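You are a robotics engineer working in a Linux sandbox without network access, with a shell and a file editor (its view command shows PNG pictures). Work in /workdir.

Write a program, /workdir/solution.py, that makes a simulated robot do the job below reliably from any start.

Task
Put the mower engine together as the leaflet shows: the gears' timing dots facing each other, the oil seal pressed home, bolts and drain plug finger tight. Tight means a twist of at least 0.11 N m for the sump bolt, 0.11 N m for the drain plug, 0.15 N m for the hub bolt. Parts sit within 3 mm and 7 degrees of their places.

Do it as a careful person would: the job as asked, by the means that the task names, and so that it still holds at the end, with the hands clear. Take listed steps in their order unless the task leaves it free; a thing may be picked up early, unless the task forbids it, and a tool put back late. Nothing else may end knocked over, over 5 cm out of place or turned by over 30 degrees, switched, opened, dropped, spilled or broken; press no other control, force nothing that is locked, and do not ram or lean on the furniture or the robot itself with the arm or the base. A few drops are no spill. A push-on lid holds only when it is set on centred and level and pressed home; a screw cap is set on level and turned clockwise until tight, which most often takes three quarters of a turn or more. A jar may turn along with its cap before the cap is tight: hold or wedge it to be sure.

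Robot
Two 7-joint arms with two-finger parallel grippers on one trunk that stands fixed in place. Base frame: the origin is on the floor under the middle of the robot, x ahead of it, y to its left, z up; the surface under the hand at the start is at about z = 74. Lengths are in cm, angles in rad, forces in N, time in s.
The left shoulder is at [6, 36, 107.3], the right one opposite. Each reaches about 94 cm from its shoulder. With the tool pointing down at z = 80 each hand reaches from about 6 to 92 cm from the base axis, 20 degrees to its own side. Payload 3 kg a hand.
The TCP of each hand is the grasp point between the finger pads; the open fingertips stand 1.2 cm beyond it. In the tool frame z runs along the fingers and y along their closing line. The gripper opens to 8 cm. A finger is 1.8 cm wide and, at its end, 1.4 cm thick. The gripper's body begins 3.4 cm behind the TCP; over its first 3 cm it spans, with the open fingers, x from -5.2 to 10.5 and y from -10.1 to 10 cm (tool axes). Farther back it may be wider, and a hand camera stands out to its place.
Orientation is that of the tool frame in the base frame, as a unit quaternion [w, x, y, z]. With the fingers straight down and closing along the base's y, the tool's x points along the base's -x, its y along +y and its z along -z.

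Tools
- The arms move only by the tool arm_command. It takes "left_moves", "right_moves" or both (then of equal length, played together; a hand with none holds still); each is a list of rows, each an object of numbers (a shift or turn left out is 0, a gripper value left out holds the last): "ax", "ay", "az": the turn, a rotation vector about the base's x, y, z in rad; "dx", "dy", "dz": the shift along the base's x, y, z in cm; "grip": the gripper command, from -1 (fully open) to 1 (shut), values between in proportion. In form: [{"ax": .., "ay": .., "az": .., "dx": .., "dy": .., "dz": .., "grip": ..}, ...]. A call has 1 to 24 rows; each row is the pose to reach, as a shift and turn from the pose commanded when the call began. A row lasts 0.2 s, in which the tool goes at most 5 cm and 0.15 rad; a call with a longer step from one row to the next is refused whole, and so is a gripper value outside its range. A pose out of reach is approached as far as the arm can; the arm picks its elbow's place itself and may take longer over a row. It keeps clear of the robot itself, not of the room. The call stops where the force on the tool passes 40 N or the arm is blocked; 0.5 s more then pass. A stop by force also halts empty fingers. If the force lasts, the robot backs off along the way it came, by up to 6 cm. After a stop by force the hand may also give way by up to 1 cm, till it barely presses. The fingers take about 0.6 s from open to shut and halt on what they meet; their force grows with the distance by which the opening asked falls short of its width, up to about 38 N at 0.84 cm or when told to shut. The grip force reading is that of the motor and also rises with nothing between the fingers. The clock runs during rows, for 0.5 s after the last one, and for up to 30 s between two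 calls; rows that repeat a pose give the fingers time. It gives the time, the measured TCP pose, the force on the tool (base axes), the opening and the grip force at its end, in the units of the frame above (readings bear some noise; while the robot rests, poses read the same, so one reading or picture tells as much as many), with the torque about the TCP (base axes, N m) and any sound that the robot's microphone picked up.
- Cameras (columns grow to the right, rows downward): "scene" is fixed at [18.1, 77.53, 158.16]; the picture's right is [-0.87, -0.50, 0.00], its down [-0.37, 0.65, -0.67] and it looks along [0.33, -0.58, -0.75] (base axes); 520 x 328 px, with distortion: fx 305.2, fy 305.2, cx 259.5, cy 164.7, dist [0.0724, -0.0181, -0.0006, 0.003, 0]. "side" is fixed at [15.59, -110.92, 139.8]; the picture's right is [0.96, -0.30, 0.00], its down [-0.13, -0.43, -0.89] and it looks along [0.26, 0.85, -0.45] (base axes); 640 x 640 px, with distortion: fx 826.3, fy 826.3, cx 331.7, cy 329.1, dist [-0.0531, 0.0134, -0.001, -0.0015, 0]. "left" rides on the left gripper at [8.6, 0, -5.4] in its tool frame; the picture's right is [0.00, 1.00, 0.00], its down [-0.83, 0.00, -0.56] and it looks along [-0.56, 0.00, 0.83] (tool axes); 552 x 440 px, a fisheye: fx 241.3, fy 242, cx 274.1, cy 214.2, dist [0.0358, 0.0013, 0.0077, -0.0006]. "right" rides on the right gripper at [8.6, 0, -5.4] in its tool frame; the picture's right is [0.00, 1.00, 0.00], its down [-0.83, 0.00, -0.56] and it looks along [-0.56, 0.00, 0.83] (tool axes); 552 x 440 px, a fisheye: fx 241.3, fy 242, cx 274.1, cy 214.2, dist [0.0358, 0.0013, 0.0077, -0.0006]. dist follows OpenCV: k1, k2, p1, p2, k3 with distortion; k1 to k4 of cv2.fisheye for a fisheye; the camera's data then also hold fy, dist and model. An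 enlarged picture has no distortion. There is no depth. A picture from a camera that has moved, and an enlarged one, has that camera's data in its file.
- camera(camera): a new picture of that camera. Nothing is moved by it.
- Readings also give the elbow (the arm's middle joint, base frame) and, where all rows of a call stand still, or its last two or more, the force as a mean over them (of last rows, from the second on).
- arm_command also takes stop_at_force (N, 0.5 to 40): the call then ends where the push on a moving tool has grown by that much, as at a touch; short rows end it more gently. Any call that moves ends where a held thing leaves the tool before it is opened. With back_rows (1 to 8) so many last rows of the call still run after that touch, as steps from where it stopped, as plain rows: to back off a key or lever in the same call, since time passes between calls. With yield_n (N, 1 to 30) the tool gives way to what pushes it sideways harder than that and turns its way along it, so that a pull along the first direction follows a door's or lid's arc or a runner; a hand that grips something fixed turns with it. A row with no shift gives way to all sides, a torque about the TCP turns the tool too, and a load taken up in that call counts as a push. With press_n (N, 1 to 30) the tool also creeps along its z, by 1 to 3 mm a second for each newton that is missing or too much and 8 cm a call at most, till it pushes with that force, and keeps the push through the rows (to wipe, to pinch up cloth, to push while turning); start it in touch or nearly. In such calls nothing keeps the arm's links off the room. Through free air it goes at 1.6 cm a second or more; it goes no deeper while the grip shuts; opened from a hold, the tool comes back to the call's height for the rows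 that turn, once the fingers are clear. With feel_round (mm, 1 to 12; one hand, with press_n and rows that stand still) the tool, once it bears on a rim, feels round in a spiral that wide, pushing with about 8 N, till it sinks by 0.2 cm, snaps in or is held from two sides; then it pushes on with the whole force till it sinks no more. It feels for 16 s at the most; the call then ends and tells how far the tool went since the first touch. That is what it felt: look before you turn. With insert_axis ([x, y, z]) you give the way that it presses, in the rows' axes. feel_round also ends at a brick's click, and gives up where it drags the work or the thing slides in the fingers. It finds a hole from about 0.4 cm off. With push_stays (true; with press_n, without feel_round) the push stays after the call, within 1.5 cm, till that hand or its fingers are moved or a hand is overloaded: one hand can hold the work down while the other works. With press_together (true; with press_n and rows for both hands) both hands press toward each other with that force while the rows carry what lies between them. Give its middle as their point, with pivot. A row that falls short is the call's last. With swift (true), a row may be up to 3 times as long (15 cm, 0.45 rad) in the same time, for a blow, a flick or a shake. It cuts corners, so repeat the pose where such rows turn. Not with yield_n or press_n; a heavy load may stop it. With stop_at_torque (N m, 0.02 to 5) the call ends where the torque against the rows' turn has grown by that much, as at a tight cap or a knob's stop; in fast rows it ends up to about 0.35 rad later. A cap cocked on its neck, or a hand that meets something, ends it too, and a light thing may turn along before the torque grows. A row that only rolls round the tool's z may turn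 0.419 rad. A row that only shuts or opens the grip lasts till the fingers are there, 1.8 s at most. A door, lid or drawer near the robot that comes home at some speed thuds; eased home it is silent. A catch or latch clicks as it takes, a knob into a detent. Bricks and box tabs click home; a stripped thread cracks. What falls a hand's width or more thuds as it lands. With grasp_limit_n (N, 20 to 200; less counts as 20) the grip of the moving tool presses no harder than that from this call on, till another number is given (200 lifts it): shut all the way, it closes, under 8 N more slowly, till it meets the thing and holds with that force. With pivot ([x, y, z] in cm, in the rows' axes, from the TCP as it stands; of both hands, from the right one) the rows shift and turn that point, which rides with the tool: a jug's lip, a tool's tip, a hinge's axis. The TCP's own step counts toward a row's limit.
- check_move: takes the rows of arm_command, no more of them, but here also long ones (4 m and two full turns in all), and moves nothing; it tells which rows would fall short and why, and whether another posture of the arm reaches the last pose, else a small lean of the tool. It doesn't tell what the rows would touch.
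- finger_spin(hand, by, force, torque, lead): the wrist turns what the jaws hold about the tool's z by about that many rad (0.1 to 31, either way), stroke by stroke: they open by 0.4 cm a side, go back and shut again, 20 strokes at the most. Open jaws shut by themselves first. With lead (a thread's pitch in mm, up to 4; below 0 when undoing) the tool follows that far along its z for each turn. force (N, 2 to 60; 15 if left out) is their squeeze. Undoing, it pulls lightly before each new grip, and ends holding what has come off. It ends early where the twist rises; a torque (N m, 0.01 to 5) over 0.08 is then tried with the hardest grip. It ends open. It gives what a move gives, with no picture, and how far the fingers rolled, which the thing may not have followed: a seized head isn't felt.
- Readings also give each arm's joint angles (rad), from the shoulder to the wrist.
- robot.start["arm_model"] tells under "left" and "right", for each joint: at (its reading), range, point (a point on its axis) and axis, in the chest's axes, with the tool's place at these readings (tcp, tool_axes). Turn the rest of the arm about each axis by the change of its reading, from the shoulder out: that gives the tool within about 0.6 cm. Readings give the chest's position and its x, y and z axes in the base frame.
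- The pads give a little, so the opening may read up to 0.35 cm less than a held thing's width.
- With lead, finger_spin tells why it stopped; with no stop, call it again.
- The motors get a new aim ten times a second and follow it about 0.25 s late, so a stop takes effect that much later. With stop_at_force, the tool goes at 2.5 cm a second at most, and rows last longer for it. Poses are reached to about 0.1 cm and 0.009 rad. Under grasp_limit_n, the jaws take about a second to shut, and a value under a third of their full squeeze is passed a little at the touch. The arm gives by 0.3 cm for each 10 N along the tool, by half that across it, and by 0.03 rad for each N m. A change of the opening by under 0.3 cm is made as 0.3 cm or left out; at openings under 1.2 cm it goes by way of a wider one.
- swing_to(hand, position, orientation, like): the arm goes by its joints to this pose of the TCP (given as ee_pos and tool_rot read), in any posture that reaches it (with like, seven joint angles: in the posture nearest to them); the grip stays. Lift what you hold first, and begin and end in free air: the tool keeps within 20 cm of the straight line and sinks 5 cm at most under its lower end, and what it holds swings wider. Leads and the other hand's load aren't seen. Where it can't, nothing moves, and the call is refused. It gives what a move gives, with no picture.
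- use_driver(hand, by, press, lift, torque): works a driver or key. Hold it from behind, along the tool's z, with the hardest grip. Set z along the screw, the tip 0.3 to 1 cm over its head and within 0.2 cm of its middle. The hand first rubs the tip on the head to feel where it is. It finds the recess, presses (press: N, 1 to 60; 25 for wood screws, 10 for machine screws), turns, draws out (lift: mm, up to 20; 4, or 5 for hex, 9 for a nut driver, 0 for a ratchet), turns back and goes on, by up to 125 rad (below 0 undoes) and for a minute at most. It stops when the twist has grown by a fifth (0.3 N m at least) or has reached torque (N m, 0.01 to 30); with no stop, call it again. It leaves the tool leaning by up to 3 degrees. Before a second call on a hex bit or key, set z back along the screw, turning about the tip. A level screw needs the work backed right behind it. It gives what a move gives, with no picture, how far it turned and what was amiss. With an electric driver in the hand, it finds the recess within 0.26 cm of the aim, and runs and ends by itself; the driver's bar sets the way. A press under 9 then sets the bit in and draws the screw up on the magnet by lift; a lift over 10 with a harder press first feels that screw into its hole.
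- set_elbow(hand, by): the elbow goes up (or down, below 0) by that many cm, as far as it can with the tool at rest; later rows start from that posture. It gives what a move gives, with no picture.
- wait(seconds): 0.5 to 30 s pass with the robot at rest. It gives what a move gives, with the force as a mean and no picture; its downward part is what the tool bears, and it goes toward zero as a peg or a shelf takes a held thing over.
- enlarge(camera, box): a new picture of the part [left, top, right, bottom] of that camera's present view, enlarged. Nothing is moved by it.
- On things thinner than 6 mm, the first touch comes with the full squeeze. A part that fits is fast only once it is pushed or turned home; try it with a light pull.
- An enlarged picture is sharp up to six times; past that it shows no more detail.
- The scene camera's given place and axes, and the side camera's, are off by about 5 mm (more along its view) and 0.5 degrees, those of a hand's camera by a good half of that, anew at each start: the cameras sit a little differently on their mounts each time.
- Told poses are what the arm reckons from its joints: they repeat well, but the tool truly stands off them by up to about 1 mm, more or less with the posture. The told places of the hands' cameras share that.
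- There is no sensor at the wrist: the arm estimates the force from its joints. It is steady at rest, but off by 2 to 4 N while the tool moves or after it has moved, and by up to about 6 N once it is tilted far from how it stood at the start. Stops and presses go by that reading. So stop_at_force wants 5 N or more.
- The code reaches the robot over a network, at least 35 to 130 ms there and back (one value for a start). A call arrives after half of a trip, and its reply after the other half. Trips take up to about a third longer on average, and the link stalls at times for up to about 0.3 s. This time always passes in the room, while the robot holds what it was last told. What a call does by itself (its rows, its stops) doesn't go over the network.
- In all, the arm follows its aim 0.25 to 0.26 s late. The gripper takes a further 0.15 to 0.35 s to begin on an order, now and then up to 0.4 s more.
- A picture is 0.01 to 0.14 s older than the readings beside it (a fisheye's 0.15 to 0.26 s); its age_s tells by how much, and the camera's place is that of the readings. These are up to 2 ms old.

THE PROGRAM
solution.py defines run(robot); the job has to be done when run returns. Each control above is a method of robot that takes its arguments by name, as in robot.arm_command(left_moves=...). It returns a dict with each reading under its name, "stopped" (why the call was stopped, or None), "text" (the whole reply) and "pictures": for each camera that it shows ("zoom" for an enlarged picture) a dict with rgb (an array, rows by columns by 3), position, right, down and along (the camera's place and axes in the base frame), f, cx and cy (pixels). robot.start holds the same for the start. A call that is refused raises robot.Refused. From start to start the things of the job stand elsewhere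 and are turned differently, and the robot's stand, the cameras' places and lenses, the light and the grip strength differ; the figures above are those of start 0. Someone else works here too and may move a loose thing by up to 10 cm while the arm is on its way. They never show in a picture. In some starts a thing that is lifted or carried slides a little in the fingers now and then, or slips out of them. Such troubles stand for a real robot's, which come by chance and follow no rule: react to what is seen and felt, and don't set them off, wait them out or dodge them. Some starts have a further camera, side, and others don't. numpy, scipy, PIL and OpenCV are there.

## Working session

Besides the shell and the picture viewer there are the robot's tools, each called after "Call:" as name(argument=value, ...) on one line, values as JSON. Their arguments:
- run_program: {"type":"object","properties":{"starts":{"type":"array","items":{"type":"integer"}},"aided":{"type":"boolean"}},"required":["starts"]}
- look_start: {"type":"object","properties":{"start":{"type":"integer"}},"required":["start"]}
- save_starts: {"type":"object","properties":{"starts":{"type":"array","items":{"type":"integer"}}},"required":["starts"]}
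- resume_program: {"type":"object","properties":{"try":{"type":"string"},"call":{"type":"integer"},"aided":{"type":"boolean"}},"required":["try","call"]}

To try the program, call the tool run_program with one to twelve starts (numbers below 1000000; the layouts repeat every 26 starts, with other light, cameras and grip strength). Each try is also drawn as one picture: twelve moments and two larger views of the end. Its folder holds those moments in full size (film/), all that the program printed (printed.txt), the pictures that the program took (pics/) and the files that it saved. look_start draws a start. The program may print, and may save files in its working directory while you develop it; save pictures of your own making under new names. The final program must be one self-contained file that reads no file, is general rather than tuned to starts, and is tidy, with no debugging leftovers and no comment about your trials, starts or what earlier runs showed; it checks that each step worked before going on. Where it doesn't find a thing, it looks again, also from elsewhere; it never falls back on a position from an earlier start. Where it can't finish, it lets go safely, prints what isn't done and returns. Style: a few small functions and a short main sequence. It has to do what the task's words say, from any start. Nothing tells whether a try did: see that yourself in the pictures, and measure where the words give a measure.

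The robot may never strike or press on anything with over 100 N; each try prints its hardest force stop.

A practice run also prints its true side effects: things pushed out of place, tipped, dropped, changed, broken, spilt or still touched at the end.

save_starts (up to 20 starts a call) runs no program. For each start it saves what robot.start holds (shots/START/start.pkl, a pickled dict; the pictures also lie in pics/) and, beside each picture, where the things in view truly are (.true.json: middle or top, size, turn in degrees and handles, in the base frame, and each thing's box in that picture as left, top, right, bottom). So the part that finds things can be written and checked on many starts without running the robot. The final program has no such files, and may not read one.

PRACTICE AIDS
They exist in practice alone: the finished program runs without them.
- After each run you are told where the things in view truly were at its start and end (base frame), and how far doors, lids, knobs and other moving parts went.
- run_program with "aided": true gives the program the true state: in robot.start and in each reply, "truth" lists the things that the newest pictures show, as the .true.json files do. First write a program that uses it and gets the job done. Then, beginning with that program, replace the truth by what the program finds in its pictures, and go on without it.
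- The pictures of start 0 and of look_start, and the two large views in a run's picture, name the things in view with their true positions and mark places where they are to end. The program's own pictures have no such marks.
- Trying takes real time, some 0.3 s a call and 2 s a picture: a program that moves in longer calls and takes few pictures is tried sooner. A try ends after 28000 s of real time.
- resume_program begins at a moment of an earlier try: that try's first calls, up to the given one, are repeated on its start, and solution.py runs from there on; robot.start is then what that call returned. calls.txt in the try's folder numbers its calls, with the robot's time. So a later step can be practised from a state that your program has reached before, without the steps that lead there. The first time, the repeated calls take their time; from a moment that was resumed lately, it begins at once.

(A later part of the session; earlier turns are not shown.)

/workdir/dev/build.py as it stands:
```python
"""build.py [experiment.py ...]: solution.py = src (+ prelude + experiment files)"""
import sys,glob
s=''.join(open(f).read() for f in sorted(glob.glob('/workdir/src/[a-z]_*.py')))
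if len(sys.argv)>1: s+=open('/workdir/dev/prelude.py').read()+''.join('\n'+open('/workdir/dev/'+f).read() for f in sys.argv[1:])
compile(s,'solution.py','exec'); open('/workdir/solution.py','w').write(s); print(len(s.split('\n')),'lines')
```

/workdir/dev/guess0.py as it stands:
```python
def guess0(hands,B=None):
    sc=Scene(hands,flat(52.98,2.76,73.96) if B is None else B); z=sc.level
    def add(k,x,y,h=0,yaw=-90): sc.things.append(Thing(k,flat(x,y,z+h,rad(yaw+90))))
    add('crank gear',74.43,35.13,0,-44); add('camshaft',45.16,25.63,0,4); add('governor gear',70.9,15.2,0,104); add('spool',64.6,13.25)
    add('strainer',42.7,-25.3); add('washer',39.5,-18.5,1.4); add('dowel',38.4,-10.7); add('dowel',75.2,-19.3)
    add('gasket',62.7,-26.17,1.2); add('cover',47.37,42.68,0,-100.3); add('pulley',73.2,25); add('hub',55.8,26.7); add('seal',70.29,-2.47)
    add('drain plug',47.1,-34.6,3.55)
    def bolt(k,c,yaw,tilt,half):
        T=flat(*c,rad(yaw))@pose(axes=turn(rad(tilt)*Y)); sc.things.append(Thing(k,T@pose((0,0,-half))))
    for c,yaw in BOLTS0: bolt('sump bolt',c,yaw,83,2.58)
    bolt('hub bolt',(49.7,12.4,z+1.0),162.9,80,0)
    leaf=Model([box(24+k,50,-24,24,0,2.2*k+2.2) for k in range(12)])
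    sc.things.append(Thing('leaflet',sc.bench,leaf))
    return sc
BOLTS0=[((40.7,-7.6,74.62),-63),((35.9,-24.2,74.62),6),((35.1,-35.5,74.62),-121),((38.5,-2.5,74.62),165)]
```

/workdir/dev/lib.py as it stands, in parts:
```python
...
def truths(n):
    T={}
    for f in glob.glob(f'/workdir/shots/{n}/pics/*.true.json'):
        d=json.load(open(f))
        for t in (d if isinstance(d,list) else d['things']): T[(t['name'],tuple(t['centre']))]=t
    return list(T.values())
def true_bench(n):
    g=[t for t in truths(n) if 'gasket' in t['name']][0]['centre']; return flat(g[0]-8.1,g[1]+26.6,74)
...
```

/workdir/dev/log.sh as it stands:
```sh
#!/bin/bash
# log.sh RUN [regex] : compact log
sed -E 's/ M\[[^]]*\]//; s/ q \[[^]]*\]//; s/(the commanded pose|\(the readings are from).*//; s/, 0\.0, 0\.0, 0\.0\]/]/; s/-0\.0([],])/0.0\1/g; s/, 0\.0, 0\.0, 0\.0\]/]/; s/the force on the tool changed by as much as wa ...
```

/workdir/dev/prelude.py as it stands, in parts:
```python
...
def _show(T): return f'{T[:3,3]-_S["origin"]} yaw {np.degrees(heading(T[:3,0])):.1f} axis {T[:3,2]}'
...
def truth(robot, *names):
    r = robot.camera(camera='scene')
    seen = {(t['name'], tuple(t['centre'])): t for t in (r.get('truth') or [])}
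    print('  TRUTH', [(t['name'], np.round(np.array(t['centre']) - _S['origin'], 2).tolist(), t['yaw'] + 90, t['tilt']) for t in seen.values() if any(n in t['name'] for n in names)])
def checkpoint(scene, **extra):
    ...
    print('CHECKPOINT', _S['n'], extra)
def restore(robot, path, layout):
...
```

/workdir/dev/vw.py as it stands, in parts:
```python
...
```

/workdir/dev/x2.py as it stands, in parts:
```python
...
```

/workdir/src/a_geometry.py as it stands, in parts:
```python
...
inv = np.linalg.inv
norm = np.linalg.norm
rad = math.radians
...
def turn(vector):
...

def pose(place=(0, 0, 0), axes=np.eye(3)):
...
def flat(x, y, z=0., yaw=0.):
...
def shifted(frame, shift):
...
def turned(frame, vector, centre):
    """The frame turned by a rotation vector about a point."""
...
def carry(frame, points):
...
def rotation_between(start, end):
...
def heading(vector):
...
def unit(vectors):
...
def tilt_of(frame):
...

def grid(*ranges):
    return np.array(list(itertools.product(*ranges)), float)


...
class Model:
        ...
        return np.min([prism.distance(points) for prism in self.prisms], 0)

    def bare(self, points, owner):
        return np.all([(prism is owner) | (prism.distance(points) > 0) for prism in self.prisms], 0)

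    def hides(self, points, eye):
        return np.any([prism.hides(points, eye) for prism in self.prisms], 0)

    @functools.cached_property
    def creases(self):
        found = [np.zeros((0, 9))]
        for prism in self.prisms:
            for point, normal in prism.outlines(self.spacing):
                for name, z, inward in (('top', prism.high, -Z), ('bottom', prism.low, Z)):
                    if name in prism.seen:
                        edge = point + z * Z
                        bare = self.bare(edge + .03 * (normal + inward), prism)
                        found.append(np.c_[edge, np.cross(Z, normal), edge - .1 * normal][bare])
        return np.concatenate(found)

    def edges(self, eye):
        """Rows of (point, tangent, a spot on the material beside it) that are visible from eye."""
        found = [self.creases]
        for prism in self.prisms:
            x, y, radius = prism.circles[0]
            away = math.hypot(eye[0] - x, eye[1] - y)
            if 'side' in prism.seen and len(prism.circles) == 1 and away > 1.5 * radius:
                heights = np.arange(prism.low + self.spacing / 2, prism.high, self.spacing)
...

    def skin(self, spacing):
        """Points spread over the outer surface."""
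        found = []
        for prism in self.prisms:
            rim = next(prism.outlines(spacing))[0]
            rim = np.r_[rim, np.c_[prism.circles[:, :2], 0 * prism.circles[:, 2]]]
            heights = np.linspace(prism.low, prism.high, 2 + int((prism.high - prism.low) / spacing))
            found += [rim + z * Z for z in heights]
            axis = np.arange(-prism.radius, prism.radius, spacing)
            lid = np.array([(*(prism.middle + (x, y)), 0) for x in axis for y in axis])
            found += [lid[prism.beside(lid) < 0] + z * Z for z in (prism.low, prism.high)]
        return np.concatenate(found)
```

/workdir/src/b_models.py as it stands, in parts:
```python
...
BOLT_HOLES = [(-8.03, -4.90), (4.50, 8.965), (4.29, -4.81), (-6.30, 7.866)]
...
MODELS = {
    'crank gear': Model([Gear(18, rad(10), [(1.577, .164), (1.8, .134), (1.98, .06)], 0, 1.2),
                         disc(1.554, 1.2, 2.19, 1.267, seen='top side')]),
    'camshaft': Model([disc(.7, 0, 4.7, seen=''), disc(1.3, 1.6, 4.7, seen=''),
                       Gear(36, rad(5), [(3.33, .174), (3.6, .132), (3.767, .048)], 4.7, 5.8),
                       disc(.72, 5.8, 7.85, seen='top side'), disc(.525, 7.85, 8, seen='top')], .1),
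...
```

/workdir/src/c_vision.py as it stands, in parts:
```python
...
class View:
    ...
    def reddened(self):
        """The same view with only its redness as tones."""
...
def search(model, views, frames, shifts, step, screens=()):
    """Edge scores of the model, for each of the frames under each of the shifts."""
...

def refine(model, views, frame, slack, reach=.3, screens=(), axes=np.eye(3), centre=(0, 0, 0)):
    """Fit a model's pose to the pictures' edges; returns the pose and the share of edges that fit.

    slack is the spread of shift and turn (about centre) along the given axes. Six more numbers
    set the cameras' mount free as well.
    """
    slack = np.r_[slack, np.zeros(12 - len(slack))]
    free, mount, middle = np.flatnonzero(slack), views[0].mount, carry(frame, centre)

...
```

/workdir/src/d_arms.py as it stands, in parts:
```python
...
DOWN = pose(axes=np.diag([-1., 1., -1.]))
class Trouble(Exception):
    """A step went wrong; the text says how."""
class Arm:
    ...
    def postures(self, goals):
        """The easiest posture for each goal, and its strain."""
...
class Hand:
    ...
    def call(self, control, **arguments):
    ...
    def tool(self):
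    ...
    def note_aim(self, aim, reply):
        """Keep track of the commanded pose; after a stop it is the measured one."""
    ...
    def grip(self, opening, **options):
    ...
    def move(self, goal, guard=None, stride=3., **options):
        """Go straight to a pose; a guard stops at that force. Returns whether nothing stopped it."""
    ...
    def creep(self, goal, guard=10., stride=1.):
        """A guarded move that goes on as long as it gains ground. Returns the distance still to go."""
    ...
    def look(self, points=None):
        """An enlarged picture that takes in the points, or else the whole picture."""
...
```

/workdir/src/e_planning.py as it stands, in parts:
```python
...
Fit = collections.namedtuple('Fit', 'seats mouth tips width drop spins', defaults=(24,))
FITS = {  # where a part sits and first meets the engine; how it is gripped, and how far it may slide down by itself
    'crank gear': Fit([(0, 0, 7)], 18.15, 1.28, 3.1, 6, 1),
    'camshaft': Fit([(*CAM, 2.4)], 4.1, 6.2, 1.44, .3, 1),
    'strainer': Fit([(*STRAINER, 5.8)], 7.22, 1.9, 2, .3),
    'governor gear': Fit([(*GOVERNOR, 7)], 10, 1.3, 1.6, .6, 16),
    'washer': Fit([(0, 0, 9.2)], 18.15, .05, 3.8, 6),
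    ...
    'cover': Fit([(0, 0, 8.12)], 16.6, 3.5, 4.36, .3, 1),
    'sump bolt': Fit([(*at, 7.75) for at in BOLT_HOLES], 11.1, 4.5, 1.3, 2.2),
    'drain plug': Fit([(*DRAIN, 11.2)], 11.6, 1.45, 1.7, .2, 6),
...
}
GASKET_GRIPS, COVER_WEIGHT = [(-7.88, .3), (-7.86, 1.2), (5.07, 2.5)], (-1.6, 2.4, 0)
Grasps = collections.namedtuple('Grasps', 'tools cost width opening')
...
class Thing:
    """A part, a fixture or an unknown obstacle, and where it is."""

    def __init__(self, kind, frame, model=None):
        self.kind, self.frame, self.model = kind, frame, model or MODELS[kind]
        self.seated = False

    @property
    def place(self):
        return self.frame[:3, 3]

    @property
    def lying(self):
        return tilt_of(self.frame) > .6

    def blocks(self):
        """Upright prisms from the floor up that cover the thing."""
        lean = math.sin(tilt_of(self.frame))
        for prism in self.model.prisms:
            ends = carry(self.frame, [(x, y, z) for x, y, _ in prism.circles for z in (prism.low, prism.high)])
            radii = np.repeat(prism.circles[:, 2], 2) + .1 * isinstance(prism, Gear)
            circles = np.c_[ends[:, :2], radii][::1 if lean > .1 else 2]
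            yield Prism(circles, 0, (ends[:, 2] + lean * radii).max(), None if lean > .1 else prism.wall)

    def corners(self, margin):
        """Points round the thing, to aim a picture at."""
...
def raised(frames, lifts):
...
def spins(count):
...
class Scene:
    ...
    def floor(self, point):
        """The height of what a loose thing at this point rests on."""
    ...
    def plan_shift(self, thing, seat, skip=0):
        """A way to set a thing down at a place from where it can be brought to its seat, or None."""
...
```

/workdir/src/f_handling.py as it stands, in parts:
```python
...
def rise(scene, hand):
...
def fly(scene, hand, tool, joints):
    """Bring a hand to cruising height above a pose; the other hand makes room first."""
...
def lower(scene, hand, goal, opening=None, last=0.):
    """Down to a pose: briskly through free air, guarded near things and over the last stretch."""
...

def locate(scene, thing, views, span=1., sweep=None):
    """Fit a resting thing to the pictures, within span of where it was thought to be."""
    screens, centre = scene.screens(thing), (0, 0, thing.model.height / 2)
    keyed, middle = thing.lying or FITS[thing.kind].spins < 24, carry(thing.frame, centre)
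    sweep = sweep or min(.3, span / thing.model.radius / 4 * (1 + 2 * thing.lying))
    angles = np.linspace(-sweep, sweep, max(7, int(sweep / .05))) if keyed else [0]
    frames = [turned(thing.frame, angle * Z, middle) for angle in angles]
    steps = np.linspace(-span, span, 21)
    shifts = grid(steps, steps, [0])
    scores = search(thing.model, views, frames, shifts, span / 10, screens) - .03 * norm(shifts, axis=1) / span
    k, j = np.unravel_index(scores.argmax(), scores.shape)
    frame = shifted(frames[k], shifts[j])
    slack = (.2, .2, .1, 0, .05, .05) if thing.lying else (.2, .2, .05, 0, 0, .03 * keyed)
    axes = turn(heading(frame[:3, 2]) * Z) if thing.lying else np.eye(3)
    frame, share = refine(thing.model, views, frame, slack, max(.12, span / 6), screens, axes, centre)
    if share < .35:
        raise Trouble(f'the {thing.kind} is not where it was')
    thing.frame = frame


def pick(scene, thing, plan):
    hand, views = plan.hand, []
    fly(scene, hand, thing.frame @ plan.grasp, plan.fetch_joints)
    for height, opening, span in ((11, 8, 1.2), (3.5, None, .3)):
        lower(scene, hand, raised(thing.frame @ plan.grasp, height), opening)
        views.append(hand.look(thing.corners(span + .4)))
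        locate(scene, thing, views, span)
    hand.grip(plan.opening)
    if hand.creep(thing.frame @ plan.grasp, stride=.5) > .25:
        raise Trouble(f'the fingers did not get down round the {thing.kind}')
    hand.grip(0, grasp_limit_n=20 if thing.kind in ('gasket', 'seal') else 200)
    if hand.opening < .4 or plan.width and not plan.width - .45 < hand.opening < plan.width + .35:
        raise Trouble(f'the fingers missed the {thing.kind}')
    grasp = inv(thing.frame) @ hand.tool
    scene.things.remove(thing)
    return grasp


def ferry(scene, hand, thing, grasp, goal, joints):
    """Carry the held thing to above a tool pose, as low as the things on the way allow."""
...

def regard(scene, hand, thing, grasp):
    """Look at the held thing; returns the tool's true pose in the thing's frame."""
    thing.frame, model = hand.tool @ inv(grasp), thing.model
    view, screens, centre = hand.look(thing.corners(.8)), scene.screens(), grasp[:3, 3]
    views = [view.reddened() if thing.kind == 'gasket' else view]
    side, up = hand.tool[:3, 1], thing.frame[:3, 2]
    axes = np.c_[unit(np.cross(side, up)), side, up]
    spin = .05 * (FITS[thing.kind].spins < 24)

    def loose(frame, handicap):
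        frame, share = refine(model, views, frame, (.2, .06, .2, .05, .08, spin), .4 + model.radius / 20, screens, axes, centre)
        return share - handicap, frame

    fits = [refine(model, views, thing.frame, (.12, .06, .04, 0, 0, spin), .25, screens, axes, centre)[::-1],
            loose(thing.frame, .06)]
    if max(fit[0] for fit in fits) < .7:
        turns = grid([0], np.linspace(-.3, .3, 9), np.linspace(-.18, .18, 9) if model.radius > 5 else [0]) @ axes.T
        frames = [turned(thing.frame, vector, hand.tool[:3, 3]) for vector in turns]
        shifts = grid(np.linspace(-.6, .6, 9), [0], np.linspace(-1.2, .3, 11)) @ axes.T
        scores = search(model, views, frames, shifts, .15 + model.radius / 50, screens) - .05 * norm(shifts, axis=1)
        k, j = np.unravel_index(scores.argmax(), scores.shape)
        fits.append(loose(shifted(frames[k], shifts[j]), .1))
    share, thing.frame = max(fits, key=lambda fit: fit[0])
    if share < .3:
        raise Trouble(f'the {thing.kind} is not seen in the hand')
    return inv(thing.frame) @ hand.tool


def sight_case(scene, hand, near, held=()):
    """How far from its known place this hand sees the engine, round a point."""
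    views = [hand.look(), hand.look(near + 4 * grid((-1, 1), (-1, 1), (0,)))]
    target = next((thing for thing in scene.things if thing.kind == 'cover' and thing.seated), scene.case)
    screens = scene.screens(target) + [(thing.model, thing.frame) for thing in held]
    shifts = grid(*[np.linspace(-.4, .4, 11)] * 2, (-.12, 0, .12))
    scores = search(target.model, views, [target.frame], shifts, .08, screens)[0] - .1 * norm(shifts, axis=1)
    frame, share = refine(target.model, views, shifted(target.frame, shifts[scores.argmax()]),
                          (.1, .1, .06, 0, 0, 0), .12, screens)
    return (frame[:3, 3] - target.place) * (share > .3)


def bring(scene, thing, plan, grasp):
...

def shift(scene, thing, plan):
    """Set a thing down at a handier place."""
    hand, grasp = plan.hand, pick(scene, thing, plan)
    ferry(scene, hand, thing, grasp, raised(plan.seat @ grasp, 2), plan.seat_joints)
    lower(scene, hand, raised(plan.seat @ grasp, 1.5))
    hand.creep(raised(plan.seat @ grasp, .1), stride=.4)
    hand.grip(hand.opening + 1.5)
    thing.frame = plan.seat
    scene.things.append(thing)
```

View /tmp/m.png

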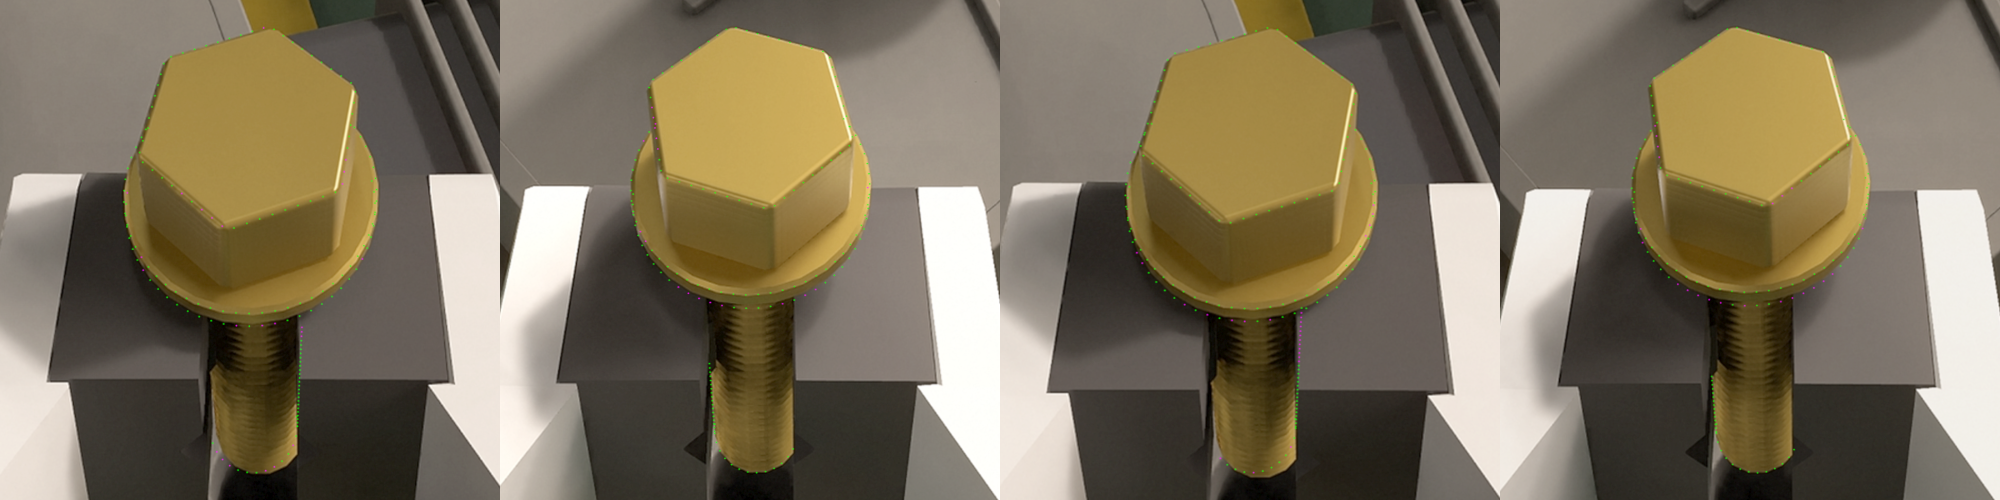

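```bash
cd /workdir && python3 - <<'E'
p='src/c_vision.py'; s=open(p).read()
s=s.replace('''def refine(model, views, frame, slack''','''def likeliest(model, views, frames, shifts, step, screens=(), pull=.05):
    """The best of the searched poses; pull is what a cm of shift costs."""
    scores = search(model, views, frames, shifts, step, screens) - pull * norm(shifts, axis=1)
    k, j = np.unravel_index(scores.argmax(), scores.shape)
    return shifted(frames[k], shifts[j])


def refine(model, views, frame, slack''')
open(p,'w').write(s)
p='src/e_planning.py'; s=open(p).read()
s=s.replace("'sump bolt': Fit([(*at, 7.75) for at in BOLT_HOLES], 11.1, 4.5, 1.3, 2.2)","'sump bolt': Fit([(*at, 7.72) for at in BOLT_HOLES], 11.1, 4.5, 1.25, 2.2)")
s=s.replace('''GASKET_GRIPS, COVER''','''THREADED = ('sump bolt', 'drain plug', 'hub bolt')
GASKET_GRIPS, COVER''')
s=s.replace('''    def blocks(self):
        """Upright prisms''','''    @property
    def round(self):
        return FITS[self.kind].spins == 24 and self.kind not in THREADED

    def rolls(self, frame):
        """The frame with each turn that a hexagon head may have."""
        return frame @ spins(60)[:10 if self.kind in THREADED else 1]

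    def blocks(self):
        """Upright prisms''')
open(p,'w').write(s)
p='src/f_handling.py'; s=open(p).read()
a=s.index('def locate('); b=s.index('def pick(')
s=s[:a]+'''def locate(scene, thing, views, span=1., sweep=None):
    """Fit a resting thing to the pictures, within span of where it was thought to be."""
    model, screens, centre = thing.model, scene.screens(thing), (0, 0, thing.model.height / 2)
    sweep = sweep or min(.3, span / model.radius / 4 * (1 + 2 * thing.lying))
    angles = np.linspace(-sweep, sweep, max(7, int(sweep / .05))) if thing.lying or not thing.round else [0]
    frames = [turned(thing.frame, angle * Z, carry(thing.frame, centre)) for angle in angles]
    steps = np.linspace(-span, span, 21)
    frame = likeliest(model, views, frames, grid(steps, steps, [0]), span / 10, screens, .03 / span)
    if thing.kind in THREADED:
        frame = likeliest(model, views, thing.rolls(frame), grid(*[steps[9:12]] * 2, [0]), span / 10, screens)
    spin = .08 * (not thing.round)
    slack = (.2, .2, .1, 0, .05, .05) if thing.lying else (.2, .2, .05, 0, 0, spin)
    axes = np.eye(3)
    if thing.lying:
        slack, axes = (.2, .2, .1, spin, .03, .05), np.c_[frame[:3, 2], unit(np.cross(Z, frame[:3, 2])), Z]
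    frame, share = refine(model, views, frame, slack, max(.12, span / 6), screens, axes, centre)
    if share < .35:
        raise Trouble(f'the {thing.kind} is not where it was')
    thing.frame = frame


'''+s[b:]
s=s.replace('''    slack = (.2, .2, .1, 0, .05, .05) if thing.lying else (.2, .2, .05, 0, 0, spin)
    axes = np.eye(3)
''','''    slack, axes = (.2, .2, .05, 0, 0, spin), np.eye(3)
''')
a=s.index('def regard('); b=s.index('def shift(')
s=s[:a]+'''def regard(scene, hand, thing, grasp):
    """Look at the held thing; returns the tool's true pose in the thing's frame."""
    thing.frame, model = hand.tool @ inv(grasp), thing.model
    view, screens, centre = hand.look(thing.corners(.8)), scene.screens(), grasp[:3, 3]
    views = [view.reddened() if thing.kind == 'gasket' else view]
    side, up = hand.tool[:3, 1], thing.frame[:3, 2]
    axes, spin = np.c_[unit(np.cross(side, up)), side, up], .06 * (not thing.round)

    def fitted(frame, tilt, handicap):
        slack = (.15, .06, .1, .4 * tilt, tilt, spin)
        frame, share = refine(model, views, frame, slack, .15 + model.radius * tilt, screens, axes, centre)
        return share - handicap, frame

    shifts = grid(np.linspace(-.3, .3, 7), np.linspace(-.15, .15, 5), (-.1, 0, .1)) @ axes.T
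    near = likeliest(model, views, thing.rolls(thing.frame), shifts, .1, screens, .2)
    fits = [fitted(near, 0, 0), fitted(near, .06, .06)]
    if max(fit[0] for fit in fits) < .7:
        turns = grid([0], np.linspace(-.3, .3, 9), np.linspace(-.18, .18, 9) if model.radius > 5 else [0]) @ axes.T
        frames = [turned(frame, vector, hand.tool[:3, 3]) for vector in turns for frame in thing.rolls(thing.frame)]
        shifts = grid(np.linspace(-.6, .6, 9), [0], np.linspace(-1.2, .3, 11)) @ axes.T
        fits.append(fitted(likeliest(model, views, frames, shifts, .15 + model.radius / 50, screens), .06, .1))
    share, thing.frame = max(fits, key=lambda fit: fit[0])
    if share < .3:
        raise Trouble(f'the {thing.kind} is not seen in the hand')
    return inv(thing.frame) @ hand.tool


def sight_case(scene, hand, near, held=()):
    """How far from its known place this hand sees the engine, round a point."""
    views = [hand.look(), hand.look(near + 4 * grid((-1, 1), (-1, 1), (0,)))]
    target = next((thing for thing in scene.things if thing.kind == 'cover' and thing.seated), scene.case)
    screens = scene.screens(target) + [(thing.model, thing.frame) for thing in held]
    shifts = grid(*[np.linspace(-.4, .4, 11)] * 2, (-.12, 0, .12))
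    frame = likeliest(target.model, views, [target.frame], shifts, .08, screens, .1)
    frame, share = refine(target.model, views, frame, (.1, .1, .06, 0, 0, 0), .12, screens)
    return (frame[:3, 3] - target.place) * (share > .3)


def insert(scene, thing, plan, grasp):
    """Carry the held thing over its seat, line it up and lower it; returns how far it stays above its goal."""
    hand, fit = plan.hand, FITS[thing.kind]
    depth = max(0, scene.level + fit.mouth - plan.seat[2, 3])
    goal = plan.seat @ grasp
    ferry(scene, hand, thing, grasp, raised(goal, depth + .8), plan.seat_joints)
    for nudge in .12 * np.array([0 * X, 0 * X, X, -X, Y, -Y]):
        lower(scene, hand, raised(goal, depth + .8), last=2)
        grasp = regard(scene, hand, thing, grasp)
        mouth = (*plan.seat[:2, 3], scene.level + min(fit.mouth, 11))
        seat = turned(plan.seat, rotation_between(plan.seat, thing.frame)[2] * (fit.spins in (6, 24)) * Z, plan.seat[:3, 3])
        goal = shifted(seat, sight_case(scene, hand, mouth, [thing]) + nudge) @ grasp
        hand.move(raised(goal, depth + .4), stride=.5)
        left = hand.creep(goal, 10, .25)
        if left < max(.15, min(.5, depth - .5)):
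            return left
    raise Trouble(f'the {thing.kind} does not go in')


'''+s[b:]
open(p,'w').write(s)
E
cat > dev/x5.py <<'E'
def fix_bolts(scene):
    g = guess0(scene.hands, scene.bench)
    scene.things = [t for t in scene.things if 'bolt' not in t.kind] + [t for t in g.things if 'bolt' in t.kind]
def spin(hand, **kw):
    hand.note_aim(hand.tool, hand.call('finger_spin', hand=hand.name, **kw)); hand.aim = hand.tool
def relook(scene, hand, thing, span=2.):
    views = [hand.look(thing.corners(span + 2))]
    locate(scene, thing, views, span, math.pi); locate(scene, thing, views, .4)
def insert0(robot, scene, thing, k):
    seat = scene.bench @ flat(*FITS[thing.kind].seats[k]); plan = scene.plan(thing, seat)
    if not plan:
        plan = scene.plan_shift(thing, seat); print('shift', plan.cost, plan.hand.name, plan.opening, _show(plan.seat))
        shift(scene, thing, plan); plan.hand.move(raised(plan.hand.tool, 9)); relook(scene, plan.hand, thing)
        plan = scene.plan(thing, seat)
    hand = plan.hand
    print('plan', plan.cost, hand.name, plan.width, plan.seat[2, 3] - seat[2, 3])
    grasp = pick(scene, thing, plan)
    print('left', insert(scene, thing, plan, grasp)); truth(robot, thing.kind)
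    hand.grip(2 * thing.model.radius + .8); truth(robot, thing.kind); hand.move(raised(hand.tool, 2.5), stride=.5)
    thing.frame = seat; thing.seated = True; scene.things.append(thing)
    v = [hand.look(thing.corners(1))]
    T = likeliest(thing.model, v, thing.rolls(seat), grid(*[np.linspace(-.3, .3, 5)] * 2, np.linspace(-.3, .3, 3)), .15, scene.screens(thing))
    refine(thing.model, v, T, (.1, .1, .2, 0, 0, .1), .2, scene.screens(thing))
    rise(scene, hand); checkpoint(scene)
E
python3 dev/build.py guess0.py x2.py x5.py x6.py
```

```text
1224 lines
```

Call:
resume_program(try="015_start0", call=313, aided=true)

```text
start 0: the program ran to its end; ended at 518 s after 18 calls; force stops 0; side effects: none; picture: runs/021_start0/film.png
truly, at the start (base frame, cm): crank gear middle [74.5, 35.2, 75.1], turned -44.0 degrees; camshaft middle [45.2, 25.7, 78.0], turned 4.0 degrees; governor gear middle [70.9, 15.2, 75.1], turned 104.0 degrees; governor spool middle [64.6, 13.3, 74.7], turned 79.0 degrees; oil strainer middle [42.7, -25.3, 75.5], turned -86.0 degrees; thrust washer middle [39.5, -18.5, 75.5], turned -90.0 degrees; dowel pin middle [75.2, -19.3, 75.2], turned -74.0 degrees; dowel pin middle [38.4, -10.7, 75.2], turned 82.0 degrees; sump gasket middle [61.1, -23.8, 75.3], turned -90.0 degrees; sump cover middle [46.2, 45.4, 76.6], turned -100.0 degrees; drive pulley middle [73.2, 25.0, 74.9], turned 44.0 degrees; drive hub middle [55.9, 26.7, 75.6], turned -152.0 degrees; oil seal middle [70.3, -2.4, 74.4], turned -92.0 degrees; sump bolt middle [35.9, -24.2, 74.6], turned -108.0 degrees; sump bolt middle [35.1, -35.5, 74.6], turned -31.0 degrees; sump bolt middle [40.7, -7.6, 74.7], turned 27.0 degrees
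truly, at the end (base frame, cm): sump gasket middle [51.3, 5.2, 82.1], turned -90.0 degrees; sump cover middle [51.4, 5.2, 84.8], turned -90.0 degrees; drive pulley middle [73.2, 25.0, 74.9], turned 44.0 degrees; drive hub middle [55.9, 26.7, 75.6], turned -152.0 degrees; oil seal middle [70.3, -2.4, 74.4], turned -92.0 degrees; sump bolt middle [35.9, -24.2, 74.6], turned -108.0 degrees; sump bolt middle [36.2, -36.8, 74.7], turned -54.0 degrees; sump bolt middle [40.7, -7.6, 74.7], turned 27.0 degrees; sump bolt middle [38.6, -2.5, 74.6], turned -85.0 degrees; drain plug middle [47.0, -34.5, 78.9], turned -90.0 degrees; hub bolt middle [48.1, 12.9, 75.5], turned 19.0 degrees
urned [ 1.827 -2.37  -0.06 ]
  fit_0321_007_sumpbolt share 0.79 at [-11.993  -6.315   0.169] yaw -118.9 axis [-0.905  0.407  0.122] moved [-0.043 -0.024 -0.059] turned [-1.759  0.768 -0.144]
  fit_0321_008_sumpbolt share 0.82 at [-11.99   -6.3     0.098] yaw -115.9 axis [-0.904  0.407  0.128] moved [ 0.004  0.014 -0.07 ] turned [-2.872  1.668  0.408]
shift 4.196605004648906 left 1.5 [-5.787 20.689  0.215] yaw -142.2 axis [-0.853  0.505  0.132]
   322 t502 arm_c l 7x[0.0, 0.0, 9.02, 0.0, 0.0, 0.0]  -> [-13.06, -10.77, 34.06] side -180 tilt 0.2 F[0.2, -0.2, 0.2] M[0.01, -0.01, -0.15] o7.97 g0.1
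   323 t506 swing l   -> [-17.88, -38.38, 34.02] side -151 tilt 0.1 F[-1.1, 1.6, 0.2] M[-0.19, -0.06, 0.01] o7.97 g0.1 dq 0.07 q [1.203, 0.949, -0.051, 0.581, 0.042, 1.613, 1.686]
   324 t508 arm_c l 8x[0.0, 0.0, -21.72, 0.0, 0.0, 0.0] g8.0  -> [-17.89, -38.41, 12.26] side -151 tilt 0.0 F[-1.4, 0.4, 0.0] M[-0.05, -0.09, -0.08] o7.97 g0.1
  fit_0325_009_sumpbolt share 0.90 at [-15.595 -37.05    0.415] yaw -77.3 axis [-0.866 -0.487  0.109] moved [-0.093 -0.015  0.199] turned [ 4.691  1.072 -0.542]
   326 t509 arm_c l 3x[-0.0, 0.11, -1.28, -0.01, -0.03, 0.0]  -> [-17.85, -38.31, 11.0] side -151 tilt 1.7 F[-0.6, -0.1, -1.4] M[-0.08, -0.14, -0.09] o7.97 g0.1
   327 t513 arm_c l 9x[0.0, 0.0, -6.08, -0.0, 0.0, 0.0] {'stop_at_force': 10.0} -> [-17.89, -38.29, 4.96] side -151 tilt 1.7 F[0.6, -1.6, -1.2] M[0.13, 0.11, -0.01] o7.97 g0.0
  fit_0328_010_sumpbolt share 0.82 at [-15.596 -37.037   0.4  ] yaw -61.9 axis [-0.866 -0.488  0.109] moved [-0.002 -0.017 -0.014] turned [-3.681 -2.032  0.474]
   329 t515 arm_c l 2x[0.0, 0.0, 0.0, 0.0, 0.0, 0.0] g1.5  -> [-17.88, -38.27, 4.96] side -151 tilt 2.1 F[-0.4, -1.6, 0.2] M[0.12, -0.07, 0.04] o1.54 g0.0
   330 t517 arm_c l 11x[-0.33, 0.52, -3.86, -0.88, -0.49, 0.11] {'stop_at_force': 10.0} -> [-18.19, -37.9, 2.35] side -145 tilt 43.0 F[0.4, 1.7, -0.1] M[-0.11, 0.02, -0.02] o1.54 g0.1 stopped in row 8 (left hand): the force on the tool changed by as much as was asked; the commanded pose now lies on the row's line, as far along as the tool got
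   331 t518 arm_c l 5x[-0.0, 0.11, -1.3, -0.24, -0.14, 0.03] {'stop_at_force': 10.0} -> [-18.07, -37.96, 2.42] side -145 tilt 45.9 F[0.9, 1.7, -0.9] M[-0.13, -0.06, -0.07] o1.54 g0.1 stopped in row 2 (left hand): the force on the tool changed by as much as was asked; the commanded pose now lies on the row's line, as far along as the tool got
TROUBLE the fingers did not get down round the sump bolt
```

```bash
cd /workdir/dev && cat > q4.py <<'E'
from lib import *
rows=collections.defaultdict(list)
for n in range(13):
    B=true_bench(n)
    for t in truths(n):
        c=np.array(t['centre'])-B[:3,3]; rows[t['name']].append((n,c,t.get('tilt',0)))
for k,v in rows.items():
    z=np.median([c[2] for _,c,_ in v]); tl=np.median([t for *_,t in v])
    print(k,len(v),'z',round(z,2),'tilt',tl,'| odd:',[(n,np.round(c,1).tolist(),t) for n,c,t in v if abs(c[2]-z)>.15 or abs(t-tl)>2])
E
python3 q4.py
```

```text
crank gear 13 z 1.1 tilt 0.0 | odd: []
camshaft 13 z 4.0 tilt 0.0 | odd: [(12, [9.0, 31.2, 4.4], 0)]
governor gear 13 z 1.1 tilt 0.0 | odd: []
governor spool 13 z 0.7 tilt 0.0 | odd: []
oil strainer 13 z 1.5 tilt 0.0 | odd: []
thrust washer 13 z 1.5 tilt 0.0 | odd: []
dowel pin 26 z 1.2 tilt 0.0 | odd: [(4, [-5.7, -8.3, 1.8], 0), (7, [-0.3, -6.8, 1.8], 0)]
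sump gasket 13 z 1.3 tilt 0.0 | odd: []
sump cover 13 z 2.6 tilt 0.0 | odd: []
drive pulley 13 z 0.9 tilt 0.0 | odd: []
drive hub 13 z 1.6 tilt 0.0 | odd: []
oil seal 13 z 0.4 tilt 0.0 | odd: []
sump bolt 39 z 0.6 tilt 83.0 | odd: [(2, [15.6, 5.6, 1.0], 96), (9, [5.4, -39.0, 1.2], 100), (11, [-10.9, 9.5, 1.0], 75)]
```

```bash
cd /workdir && python3 - <<'E'
p='src/a_geometry.py'; s=open(p).read()
s=s.replace('''def grid(*ranges):''','''def laid(frame):
    """The frame of a lying thing, rolled so that its y axis is level."""
    axis, side = frame[:3, 2], unit(np.cross(Z, frame[:3, 2]))
    return pose(frame[:3, 3], np.c_[np.cross(side, axis), side, axis])


def grid(*ranges):''')
s=s.replace('''    def skin(self, spacing):''','''    @functools.cached_property
    def on_side(self):
        """The pose in which a round thing lies on a floor, with its axis towards x."""
        profile = np.array([(z, prism.radius) for prism in self.prisms for z in (prism.low, prism.high)])
        spine = np.arange(.02, self.height, .04)
        weight = np.max([prism.radius ** 2 * (prism.low < spine) * (spine < prism.high) for prism in self.prisms], 0)
        tilts = np.radians(np.arange(40, 140, .5))
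        drops = (np.outer(np.sin(tilts), profile[:, 1]) - np.outer(np.cos(tilts), profile[:, 0])).max(1)
        k = np.argmin(drops + np.cos(tilts) * np.average(spine, weights=weight) + 9 * (abs(tilts - math.pi / 2) > .6))
        return pose(drops[k] * Z, turn(tilts[k] * Y))

    def skin(self, spacing):''')
open(p,'w').write(s)
p='src/e_planning.py'; s=open(p).read()
s=s.replace("return frame @ spins(60)[:10 if self.kind in THREADED else 1]","return frame @ spins(60)[range(-5, 5) if self.kind in THREADED else [0]]")
open(p,'w').write(s)
p='src/f_handling.py'; s=open(p).read()
a=s.index("    spin = .08 * (not thing.round)"); b=s.index("def pick(")
s=s[:a]+'''    spin, reach = .08 * (not thing.round), max(.12, span / 6)
    if thing.lying:
        axes, middle = laid(frame)[:3, [2, 1, 0]], carry(frame, centre)
        rest = flat(0, 0, scene.floor(middle), heading(frame[:3, 2])) @ model.on_side @ inv(laid(frame)) @ frame
        rest = shifted(rest, (middle - carry(rest, centre)) * [1, 1, 0])
        frame, share = refine(model, views, frame, (.2, .2, .15, spin, .05, .05), reach, screens, axes, centre)
        rest, other = refine(model, views, rest, (.2, .2, .01, spin, 0, .05), reach + .1, screens, axes, centre)
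        frame, share = laid(rest if other > share - .08 else frame), max(share, other)
    else:
        frame, share = refine(model, views, frame, (.2, .2, .05, 0, 0, spin), reach, screens)
    if share < .35:
        raise Trouble(f'the {thing.kind} is not where it was')
    thing.frame = frame


'''+s[b:]
open(p,'w').write(s)
E
cd dev; python3 - <<'E'
from lib import *
for k,m in MODELS.items(): print(k, np.degrees(tilt_of(m.on_side)).round(1), m.on_side[2,3].round(2))
print(flat(0,0,0,0)@MODELS['sump bolt'].on_side, laid(MODELS['sump bolt'].on_side))
E
cd ..; python3 dev/build.py guess0.py x2.py x5.py x6.py
```

```text
crank gear 108.0 2.16
camshaft 58.0 0.62
strainer 90.0 1.0
governor gear 124.0 2.04
washer 56.0 1.58
spool 108.0 1.02
dowel 90.0 0.5
gasket 56.0 7.7
cover 124.0 8.99
sump bolt 83.5 0.36
drain plug 66.0 0.55
seal 56.0 1.4
pulley 90.0 2.4
hub 68.0 1.49
hub bolt 74.0 0.4
[[ 0.113  0.     0.994  0.   ]
 [ 0.     1.     0.     0.   ]
 [-0.994  0.     0.113  0.359]
 [ 0.     0.     0.     1.   ]] [[ 0.113  0.     0.994  0.   ]
 [ 0.     1.     0.     0.   ]
 [-0.994  0.     0.113  0.359]
 [ 0.     0.     0.     1.   ]]
1246 lines
```

Call:
resume_program(try="015_start0", call=313, aided=true)

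```text
start 0: the program ran to its end; ended at 594 s after 75 calls; force stops 1, the hardest at 40 N; side effects: en bolt0 is still touched; picture: runs/022_start0/film.png
truly, at the start (base frame, cm): crank gear middle [74.5, 35.2, 75.1], turned -44.0 degrees; camshaft middle [45.2, 25.7, 78.0], turned 4.0 degrees; governor gear middle [70.9, 15.2, 75.1], turned 104.0 degrees; governor spool middle [64.6, 13.3, 74.7], turned 79.0 degrees; oil strainer middle [42.7, -25.3, 75.5], turned -86.0 degrees; thrust washer middle [39.5, -18.5, 75.5], turned -90.0 degrees; dowel pin middle [75.2, -19.3, 75.2], turned -74.0 degrees; dowel pin middle [38.4, -10.7, 75.2], turned 82.0 degrees; sump gasket middle [61.1, -23.8, 75.3], turned -90.0 degrees; sump cover middle [46.2, 45.4, 76.6], turned -100.0 degrees; drive pulley middle [73.2, 25.0, 74.9], turned 44.0 degrees; drive hub middle [55.9, 26.7, 75.6], turned -152.0 degrees; oil seal middle [70.3, -2.4, 74.4], turned -92.0 degrees; sump bolt middle [35.9, -24.2, 74.6], turned -108.0 degrees; sump bolt middle [35.1, -35.5, 74.6], turned -31.0 degrees; sump bolt middle [40.7, -7.6, 74.7], turned 27.0 degrees
truly, at the end (base frame, cm): dowel pin middle [51.1, -3.5, 82.0], turned -12.0 degrees; sump gasket middle [51.3, 5.2, 82.1], turned -90.0 degrees; sump cover middle [51.4, 5.2, 84.8], turned -90.0 degrees; drive pulley middle [73.2, 25.0, 74.9], turned 44.0 degrees; drive hub middle [55.9, 26.7, 75.6], turned -152.0 degrees; oil seal middle [70.3, -2.4, 74.4], turned -92.0 degrees; sump bolt middle [44.9, -2.1, 84.3], turned 160.0 degrees; sump bolt middle [57.3, -2.0, 84.3], turned -136.0 degrees; sump bolt middle [40.7, -7.6, 74.7], turned 27.0 degrees; sump bolt middle [38.6, -2.5, 74.6], turned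 -85.0 degrees; drain plug middle [47.0, -34.5, 78.9], turned -90.0 degrees; hub bolt middle [48.1, 12.9, 75.5], turned 19.0 degrees; leaflet middle [89.2, 3.4, 87.3], turned -93.0 degrees
14.39, -5.25, 0.52], 5.0, 83)]
   373 t571 arm_c l 7x[-0.01, -0.0, 2.47, -0.0, 0.0, -0.0]  -> [-8.51, -5.32, 14.63] side 43 tilt 83.2 F[-1.6, 1.5, 0.4] M[-0.1, 0.03, -0.18] o2.45 g0.1
  fit_0374_032_sumpbolt share 0.86 at [-8.276 -5.132  7.667] yaw 22.7 axis [0. 0. 1.] moved [-0.096 -0.082  0.247] turned [ 0.     0.    -1.348]
   375 t573 arm_c l 9x[0.0, 0.0, 19.37, 0.0, 0.0, 0.0]  -> [-8.56, -5.34, 33.97] side 42 tilt 83.1 F[-0.5, 1.7, 2.8] M[-0.27, 0.18, -0.04] o2.45 g0.1
CHECKPOINT 375 {}
[[ 0.779  0.296 -0.005  2.241  0.002  0.604  1.314]] [0.]
   376 t577 swing l   -> [-8.08, -4.86, 33.99] side -149 tilt 0.3 F[-0.8, -0.8, -3.4] M[0.08, -0.08, -0.1] o2.45 g0.0 dq 0.49 q [0.904, -0.017, -0.127, 2.065, -0.003, 1.091, 1.318]
   377 t579 arm_c l 7x[0.0, 0.0, -17.86, 0.0, 0.0, 0.0] g3.0  -> [-8.05, -4.87, 16.16] side -149 tilt 0.1 F[-0.8, 2.2, -1.6] M[-0.15, -0.08, -0.01] o3.05 g0.1
   378 t580 arm_c l 3x[0.0, 0.0, -0.22, 0.0, 0.0, 0.0] {'stop_at_force': 10.0} -> [-8.06, -4.86, 15.96] side -149 tilt 0.0 F[0.8, 1.4, -1.5] M[-0.15, 0.08, 0.05] o3.05 g0.1
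  fit_0380_033_cover share 0.86 at [-0.036  0.041  8.23 ] yaw -0.0 axis [ 0. -0.  1.] moved [ 0.044  0.041 -0.01 ] turned [0. 0. 0.]
   381 t582 arm_c l 7x[-0.04, 0.04, -2.39, 0.0, 0.0, 0.0] {'stop_at_force': 10.0} -> [-8.06, -4.86, 13.49] side -149 tilt 0.0 F[-1.6, 0.1, -0.7] M[-0.03, -0.13, 0.01] o3.05 g0.0
  TRUTH [('sump bolt', [-8.09, -4.85, 10.22], -37.0, 0), ('sump bolt', [4.31, -4.75, 10.22], -46.0, 0), ('sump bolt', [-12.29, -10.35, 0.62], 117.0, 83), ('sump bolt', [-14.39, -5.25, 0.52], 5.0, 83)]
   383 t589 finge l  {'by': 0.5, 'lead': 1.25, 'torque': 0.2} -> [-8.07, -4.84, 13.49] side -178 tilt 0.0 F[0.6, 0.3, -0.9] M[-0.03, 0.06, 0.03] o2.26 g0.0 fingers rolled: 0.506 strokes: 1
  TRUTH [('sump bolt', [-7.99, -4.85, 10.22], -66.0, 0), ('sump bolt', [4.31, -4.75, 10.22], -46.0, 0), ('sump bolt', [-12.29, -10.35, 0.62], 117.0, 83), ('sump bolt', [-14.39, -5.25, 0.52], 5.0, 83)]
   386 t594 finge l  {'by': 1.0, 'lead': 1.25, 'torque': 0.2} -> [-8.08, -4.81, 13.49] side 140 tilt 0.3 F[-0.6, -0.2, -0.8] M[0.14, -0.04, 0.0] o1.37 g18.3 stopped: the force on the tool passed its limit at 40 N (the readings are from after the stop); the commanded pose is now the measured one fingers rolled: 0.681 strokes: 1
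  TRUTH [('sump bolt', [-8.09, -4.85, 10.22], 250.0, 0), ('sump bolt', [4.31, -4.75, 10.22], -46.0, 0), ('sump bolt', [-12.29, -10.35, 0.62], 117.0, 83), ('sump bolt', [-14.39, -5.25, 0.52], 5.0, 83)]
```

```bash
cd /workdir && dev/log.sh 022 'fit_03[4-7]|TRUTH|=====|plan|left|TROUB' 200 | cut -c1-200; cat > dev/x6.py <<'E'
def screw0(robot, scene, thing, side, bys):
    hand = scene.hands[0]
    tool = flat(*thing.place[:2], thing.place[2] + 4.5 + 1.2, rad(side + 180)) @ DOWN
    j, s = hand.arm.postures(tool[None]); print(j, s)
    fly(scene, hand, tool, j[0]); lower(scene, hand, raised(tool, 2.5), 3)
    tool = shifted(tool, sight_case(scene, hand, thing.place + 3 * Z))
    hand.creep(tool, stride=.5); truth(robot, 'sump bolt')
    for by in bys:
        spin(hand, by=by, lead=1.25, torque=.2); stop = hand.readings['stopped']; truth(robot, 'sump bolt'); hand.look(thing.corners(1))
        if stop: break
        tool[2, 3] = hand.tool[2, 3]; hand.move(tool)
def run(robot):
    robot, scene, _ = restore(robot, '/workdir/runs/022_start0/state_0375.pkl', 0)
    try:
        bolt = min((t for t in scene.things if t.kind == 'sump bolt' and t.seated), key=lambda t: t.place[0])
        screw0(robot, scene, bolt, 272, (1.5, 2.1, 4.2, 12, 31, 31))
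    except (Trouble, robot.Refused) as e:
        print('TROUBLE', e)
E
python3 dev/build.py guess0.py x2.py x5.py x6.py
```

```text
plan 4.303245938524961 left 0.769999991707599 1.4572345707426848
  fit_0340_021_sumpbolt share 0.86 at [ 4.189 -5.102 11.907] yaw 93.3 axis [ 0.003 -0.002  1.   ] moved [-0.011 -0.02   0.071] turned [ 0.001 -0.     0.286]
  fit_0340_022_sumpbolt share 0.91 at [ 4.157 -4.985 11.908] yaw 93.3 axis [ 0.01  -0.026  1.   ] moved [-0.043  0.096  0.073] turned [1.371 0.375 0.351]
  fit_0342_023_cover share 0.78 at [-0.084 -0.266  8.067] yaw -0.0 axis [ 0. -0.  1.] moved [-0.004 -0.026  0.067] turned [0. 0. 0.]
left 0.011303377878655926
  TRUTH [('sump bolt', [-17.09, -26.95, 0.52], -18.0, 83), ('sump bolt', [4.31, -4.75, 11.72], -26.0, 0), ('sump bolt', [-12.29, -10.35, 0.62], 117.0, 83), ('sump bolt', [-14.39, -5.25, 0.52], 5.0, 83
  TRUTH [('sump bolt', [-17.09, -26.95, 0.52], -18.0, 83), ('sump bolt', [4.31, -4.75, 10.22], -46.0, 0), ('sump bolt', [-12.29, -10.35, 0.62], 117.0, 83), ('sump bolt', [-14.39, -5.25, 0.52], 5.0, 83
  fit_0349_024_sumpbolt share 0.86 at [ 4.207 -5.135  7.709] yaw 15.5 axis [0. 0. 1.] moved [ 0.067 -0.025 -0.011] turned [ 0.    0.   -2.47]
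plan 4.1381301320632975 left 0.769999991707599 1.4572085530147234
  fit_0353_025_sumpbolt share 0.91 at [-19.611 -27.52    0.578] yaw -55.8 axis [0.968 0.21  0.134] moved [0.165 0.025 0.218] turned [-0.086 -1.24  -0.109]
  fit_0353_026_sumpbolt share 0.89 at [-19.727 -27.551   0.368] yaw -59.2 axis [0.97  0.214 0.113] moved [ 0.049 -0.006  0.009] turned [-0.819 -0.179  0.054]
  fit_0356_027_sumpbolt share 0.86 at [-19.683 -27.524   0.476] yaw -57.8 axis [0.969 0.213 0.122] moved [0.104 0.026 0.108] turned [-0.597 -0.657 -0.155]
  fit_0356_028_sumpbolt share 0.81 at [-19.773 -27.544   0.369] yaw -59.1 axis [0.97  0.214 0.113] moved [0.014 0.006 0.009] turned [-0.704 -0.156 -0.122]
  fit_0365_029_sumpbolt share 0.89 at [-8.211 -5.093 11.957] yaw 31.0 axis [0.004 0.    1.   ] moved [-0.049 -0.035  0.068] turned [-0.008 -0.001 -2.317]
  fit_0365_030_sumpbolt share 0.90 at [-8.222 -5.072 12.006] yaw 30.8 axis [ 0.002 -0.011  1.   ] moved [-0.061 -0.014  0.117] turned [ 0.637 -0.073 -2.45 ]
  fit_0367_031_cover share 0.78 at [-0.222 -0.178  8.049] yaw -0.0 axis [ 0. -0.  1.] moved [ 0.018  0.062 -0.071] turned [0. 0. 0.]
left 0.029543151002919207
  TRUTH [('sump bolt', [-7.99, -4.85, 11.72], -33.0, 0), ('sump bolt', [4.31, -4.75, 10.22], -46.0, 0), ('sump bolt', [-12.29, -10.35, 0.62], 117.0, 83), ('sump bolt', [-14.39, -5.25, 0.52], 5.0, 83)]
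  TRUTH [('sump bolt', [-8.09, -4.85, 10.22], -37.0, 0), ('sump bolt', [4.31, -4.75, 10.22], -46.0, 0), ('sump bolt', [-12.29, -10.35, 0.62], 117.0, 83), ('sump bolt', [-14.39, -5.25, 0.52], 5.0, 83)]
  fit_0374_032_sumpbolt share 0.86 at [-8.276 -5.132  7.667] yaw 22.7 axis [0. 0. 1.] moved [-0.096 -0.082  0.247] turned [ 0.     0.    -1.348]
  TRUTH [('sump bolt', [-8.09, -4.85, 10.22], -37.0, 0), ('sump bolt', [4.31, -4.75, 10.22], -46.0, 0), ('sump bolt', [-12.29, -10.35, 0.62], 117.0, 83), ('sump bolt', [-14.39, -5.25, 0.52], 5.0, 83)]
  TRUTH [('sump bolt', [-7.99, -4.85, 10.22], -66.0, 0), ('sump bolt', [4.31, -4.75, 10.22], -46.0, 0), ('sump bolt', [-12.29, -10.35, 0.62], 117.0, 83), ('sump bolt', [-14.39, -5.25, 0.52], 5.0, 83)]
  TRUTH [('sump bolt', [-8.09, -4.85, 10.22], 250.0, 0), ('sump bolt', [4.31, -4.75, 10.22], -46.0, 0), ('sump bolt', [-12.29, -10.35, 0.62], 117.0, 83), ('sump bolt', [-14.39, -5.25, 0.52], 5.0, 83)]
1238 lines
```

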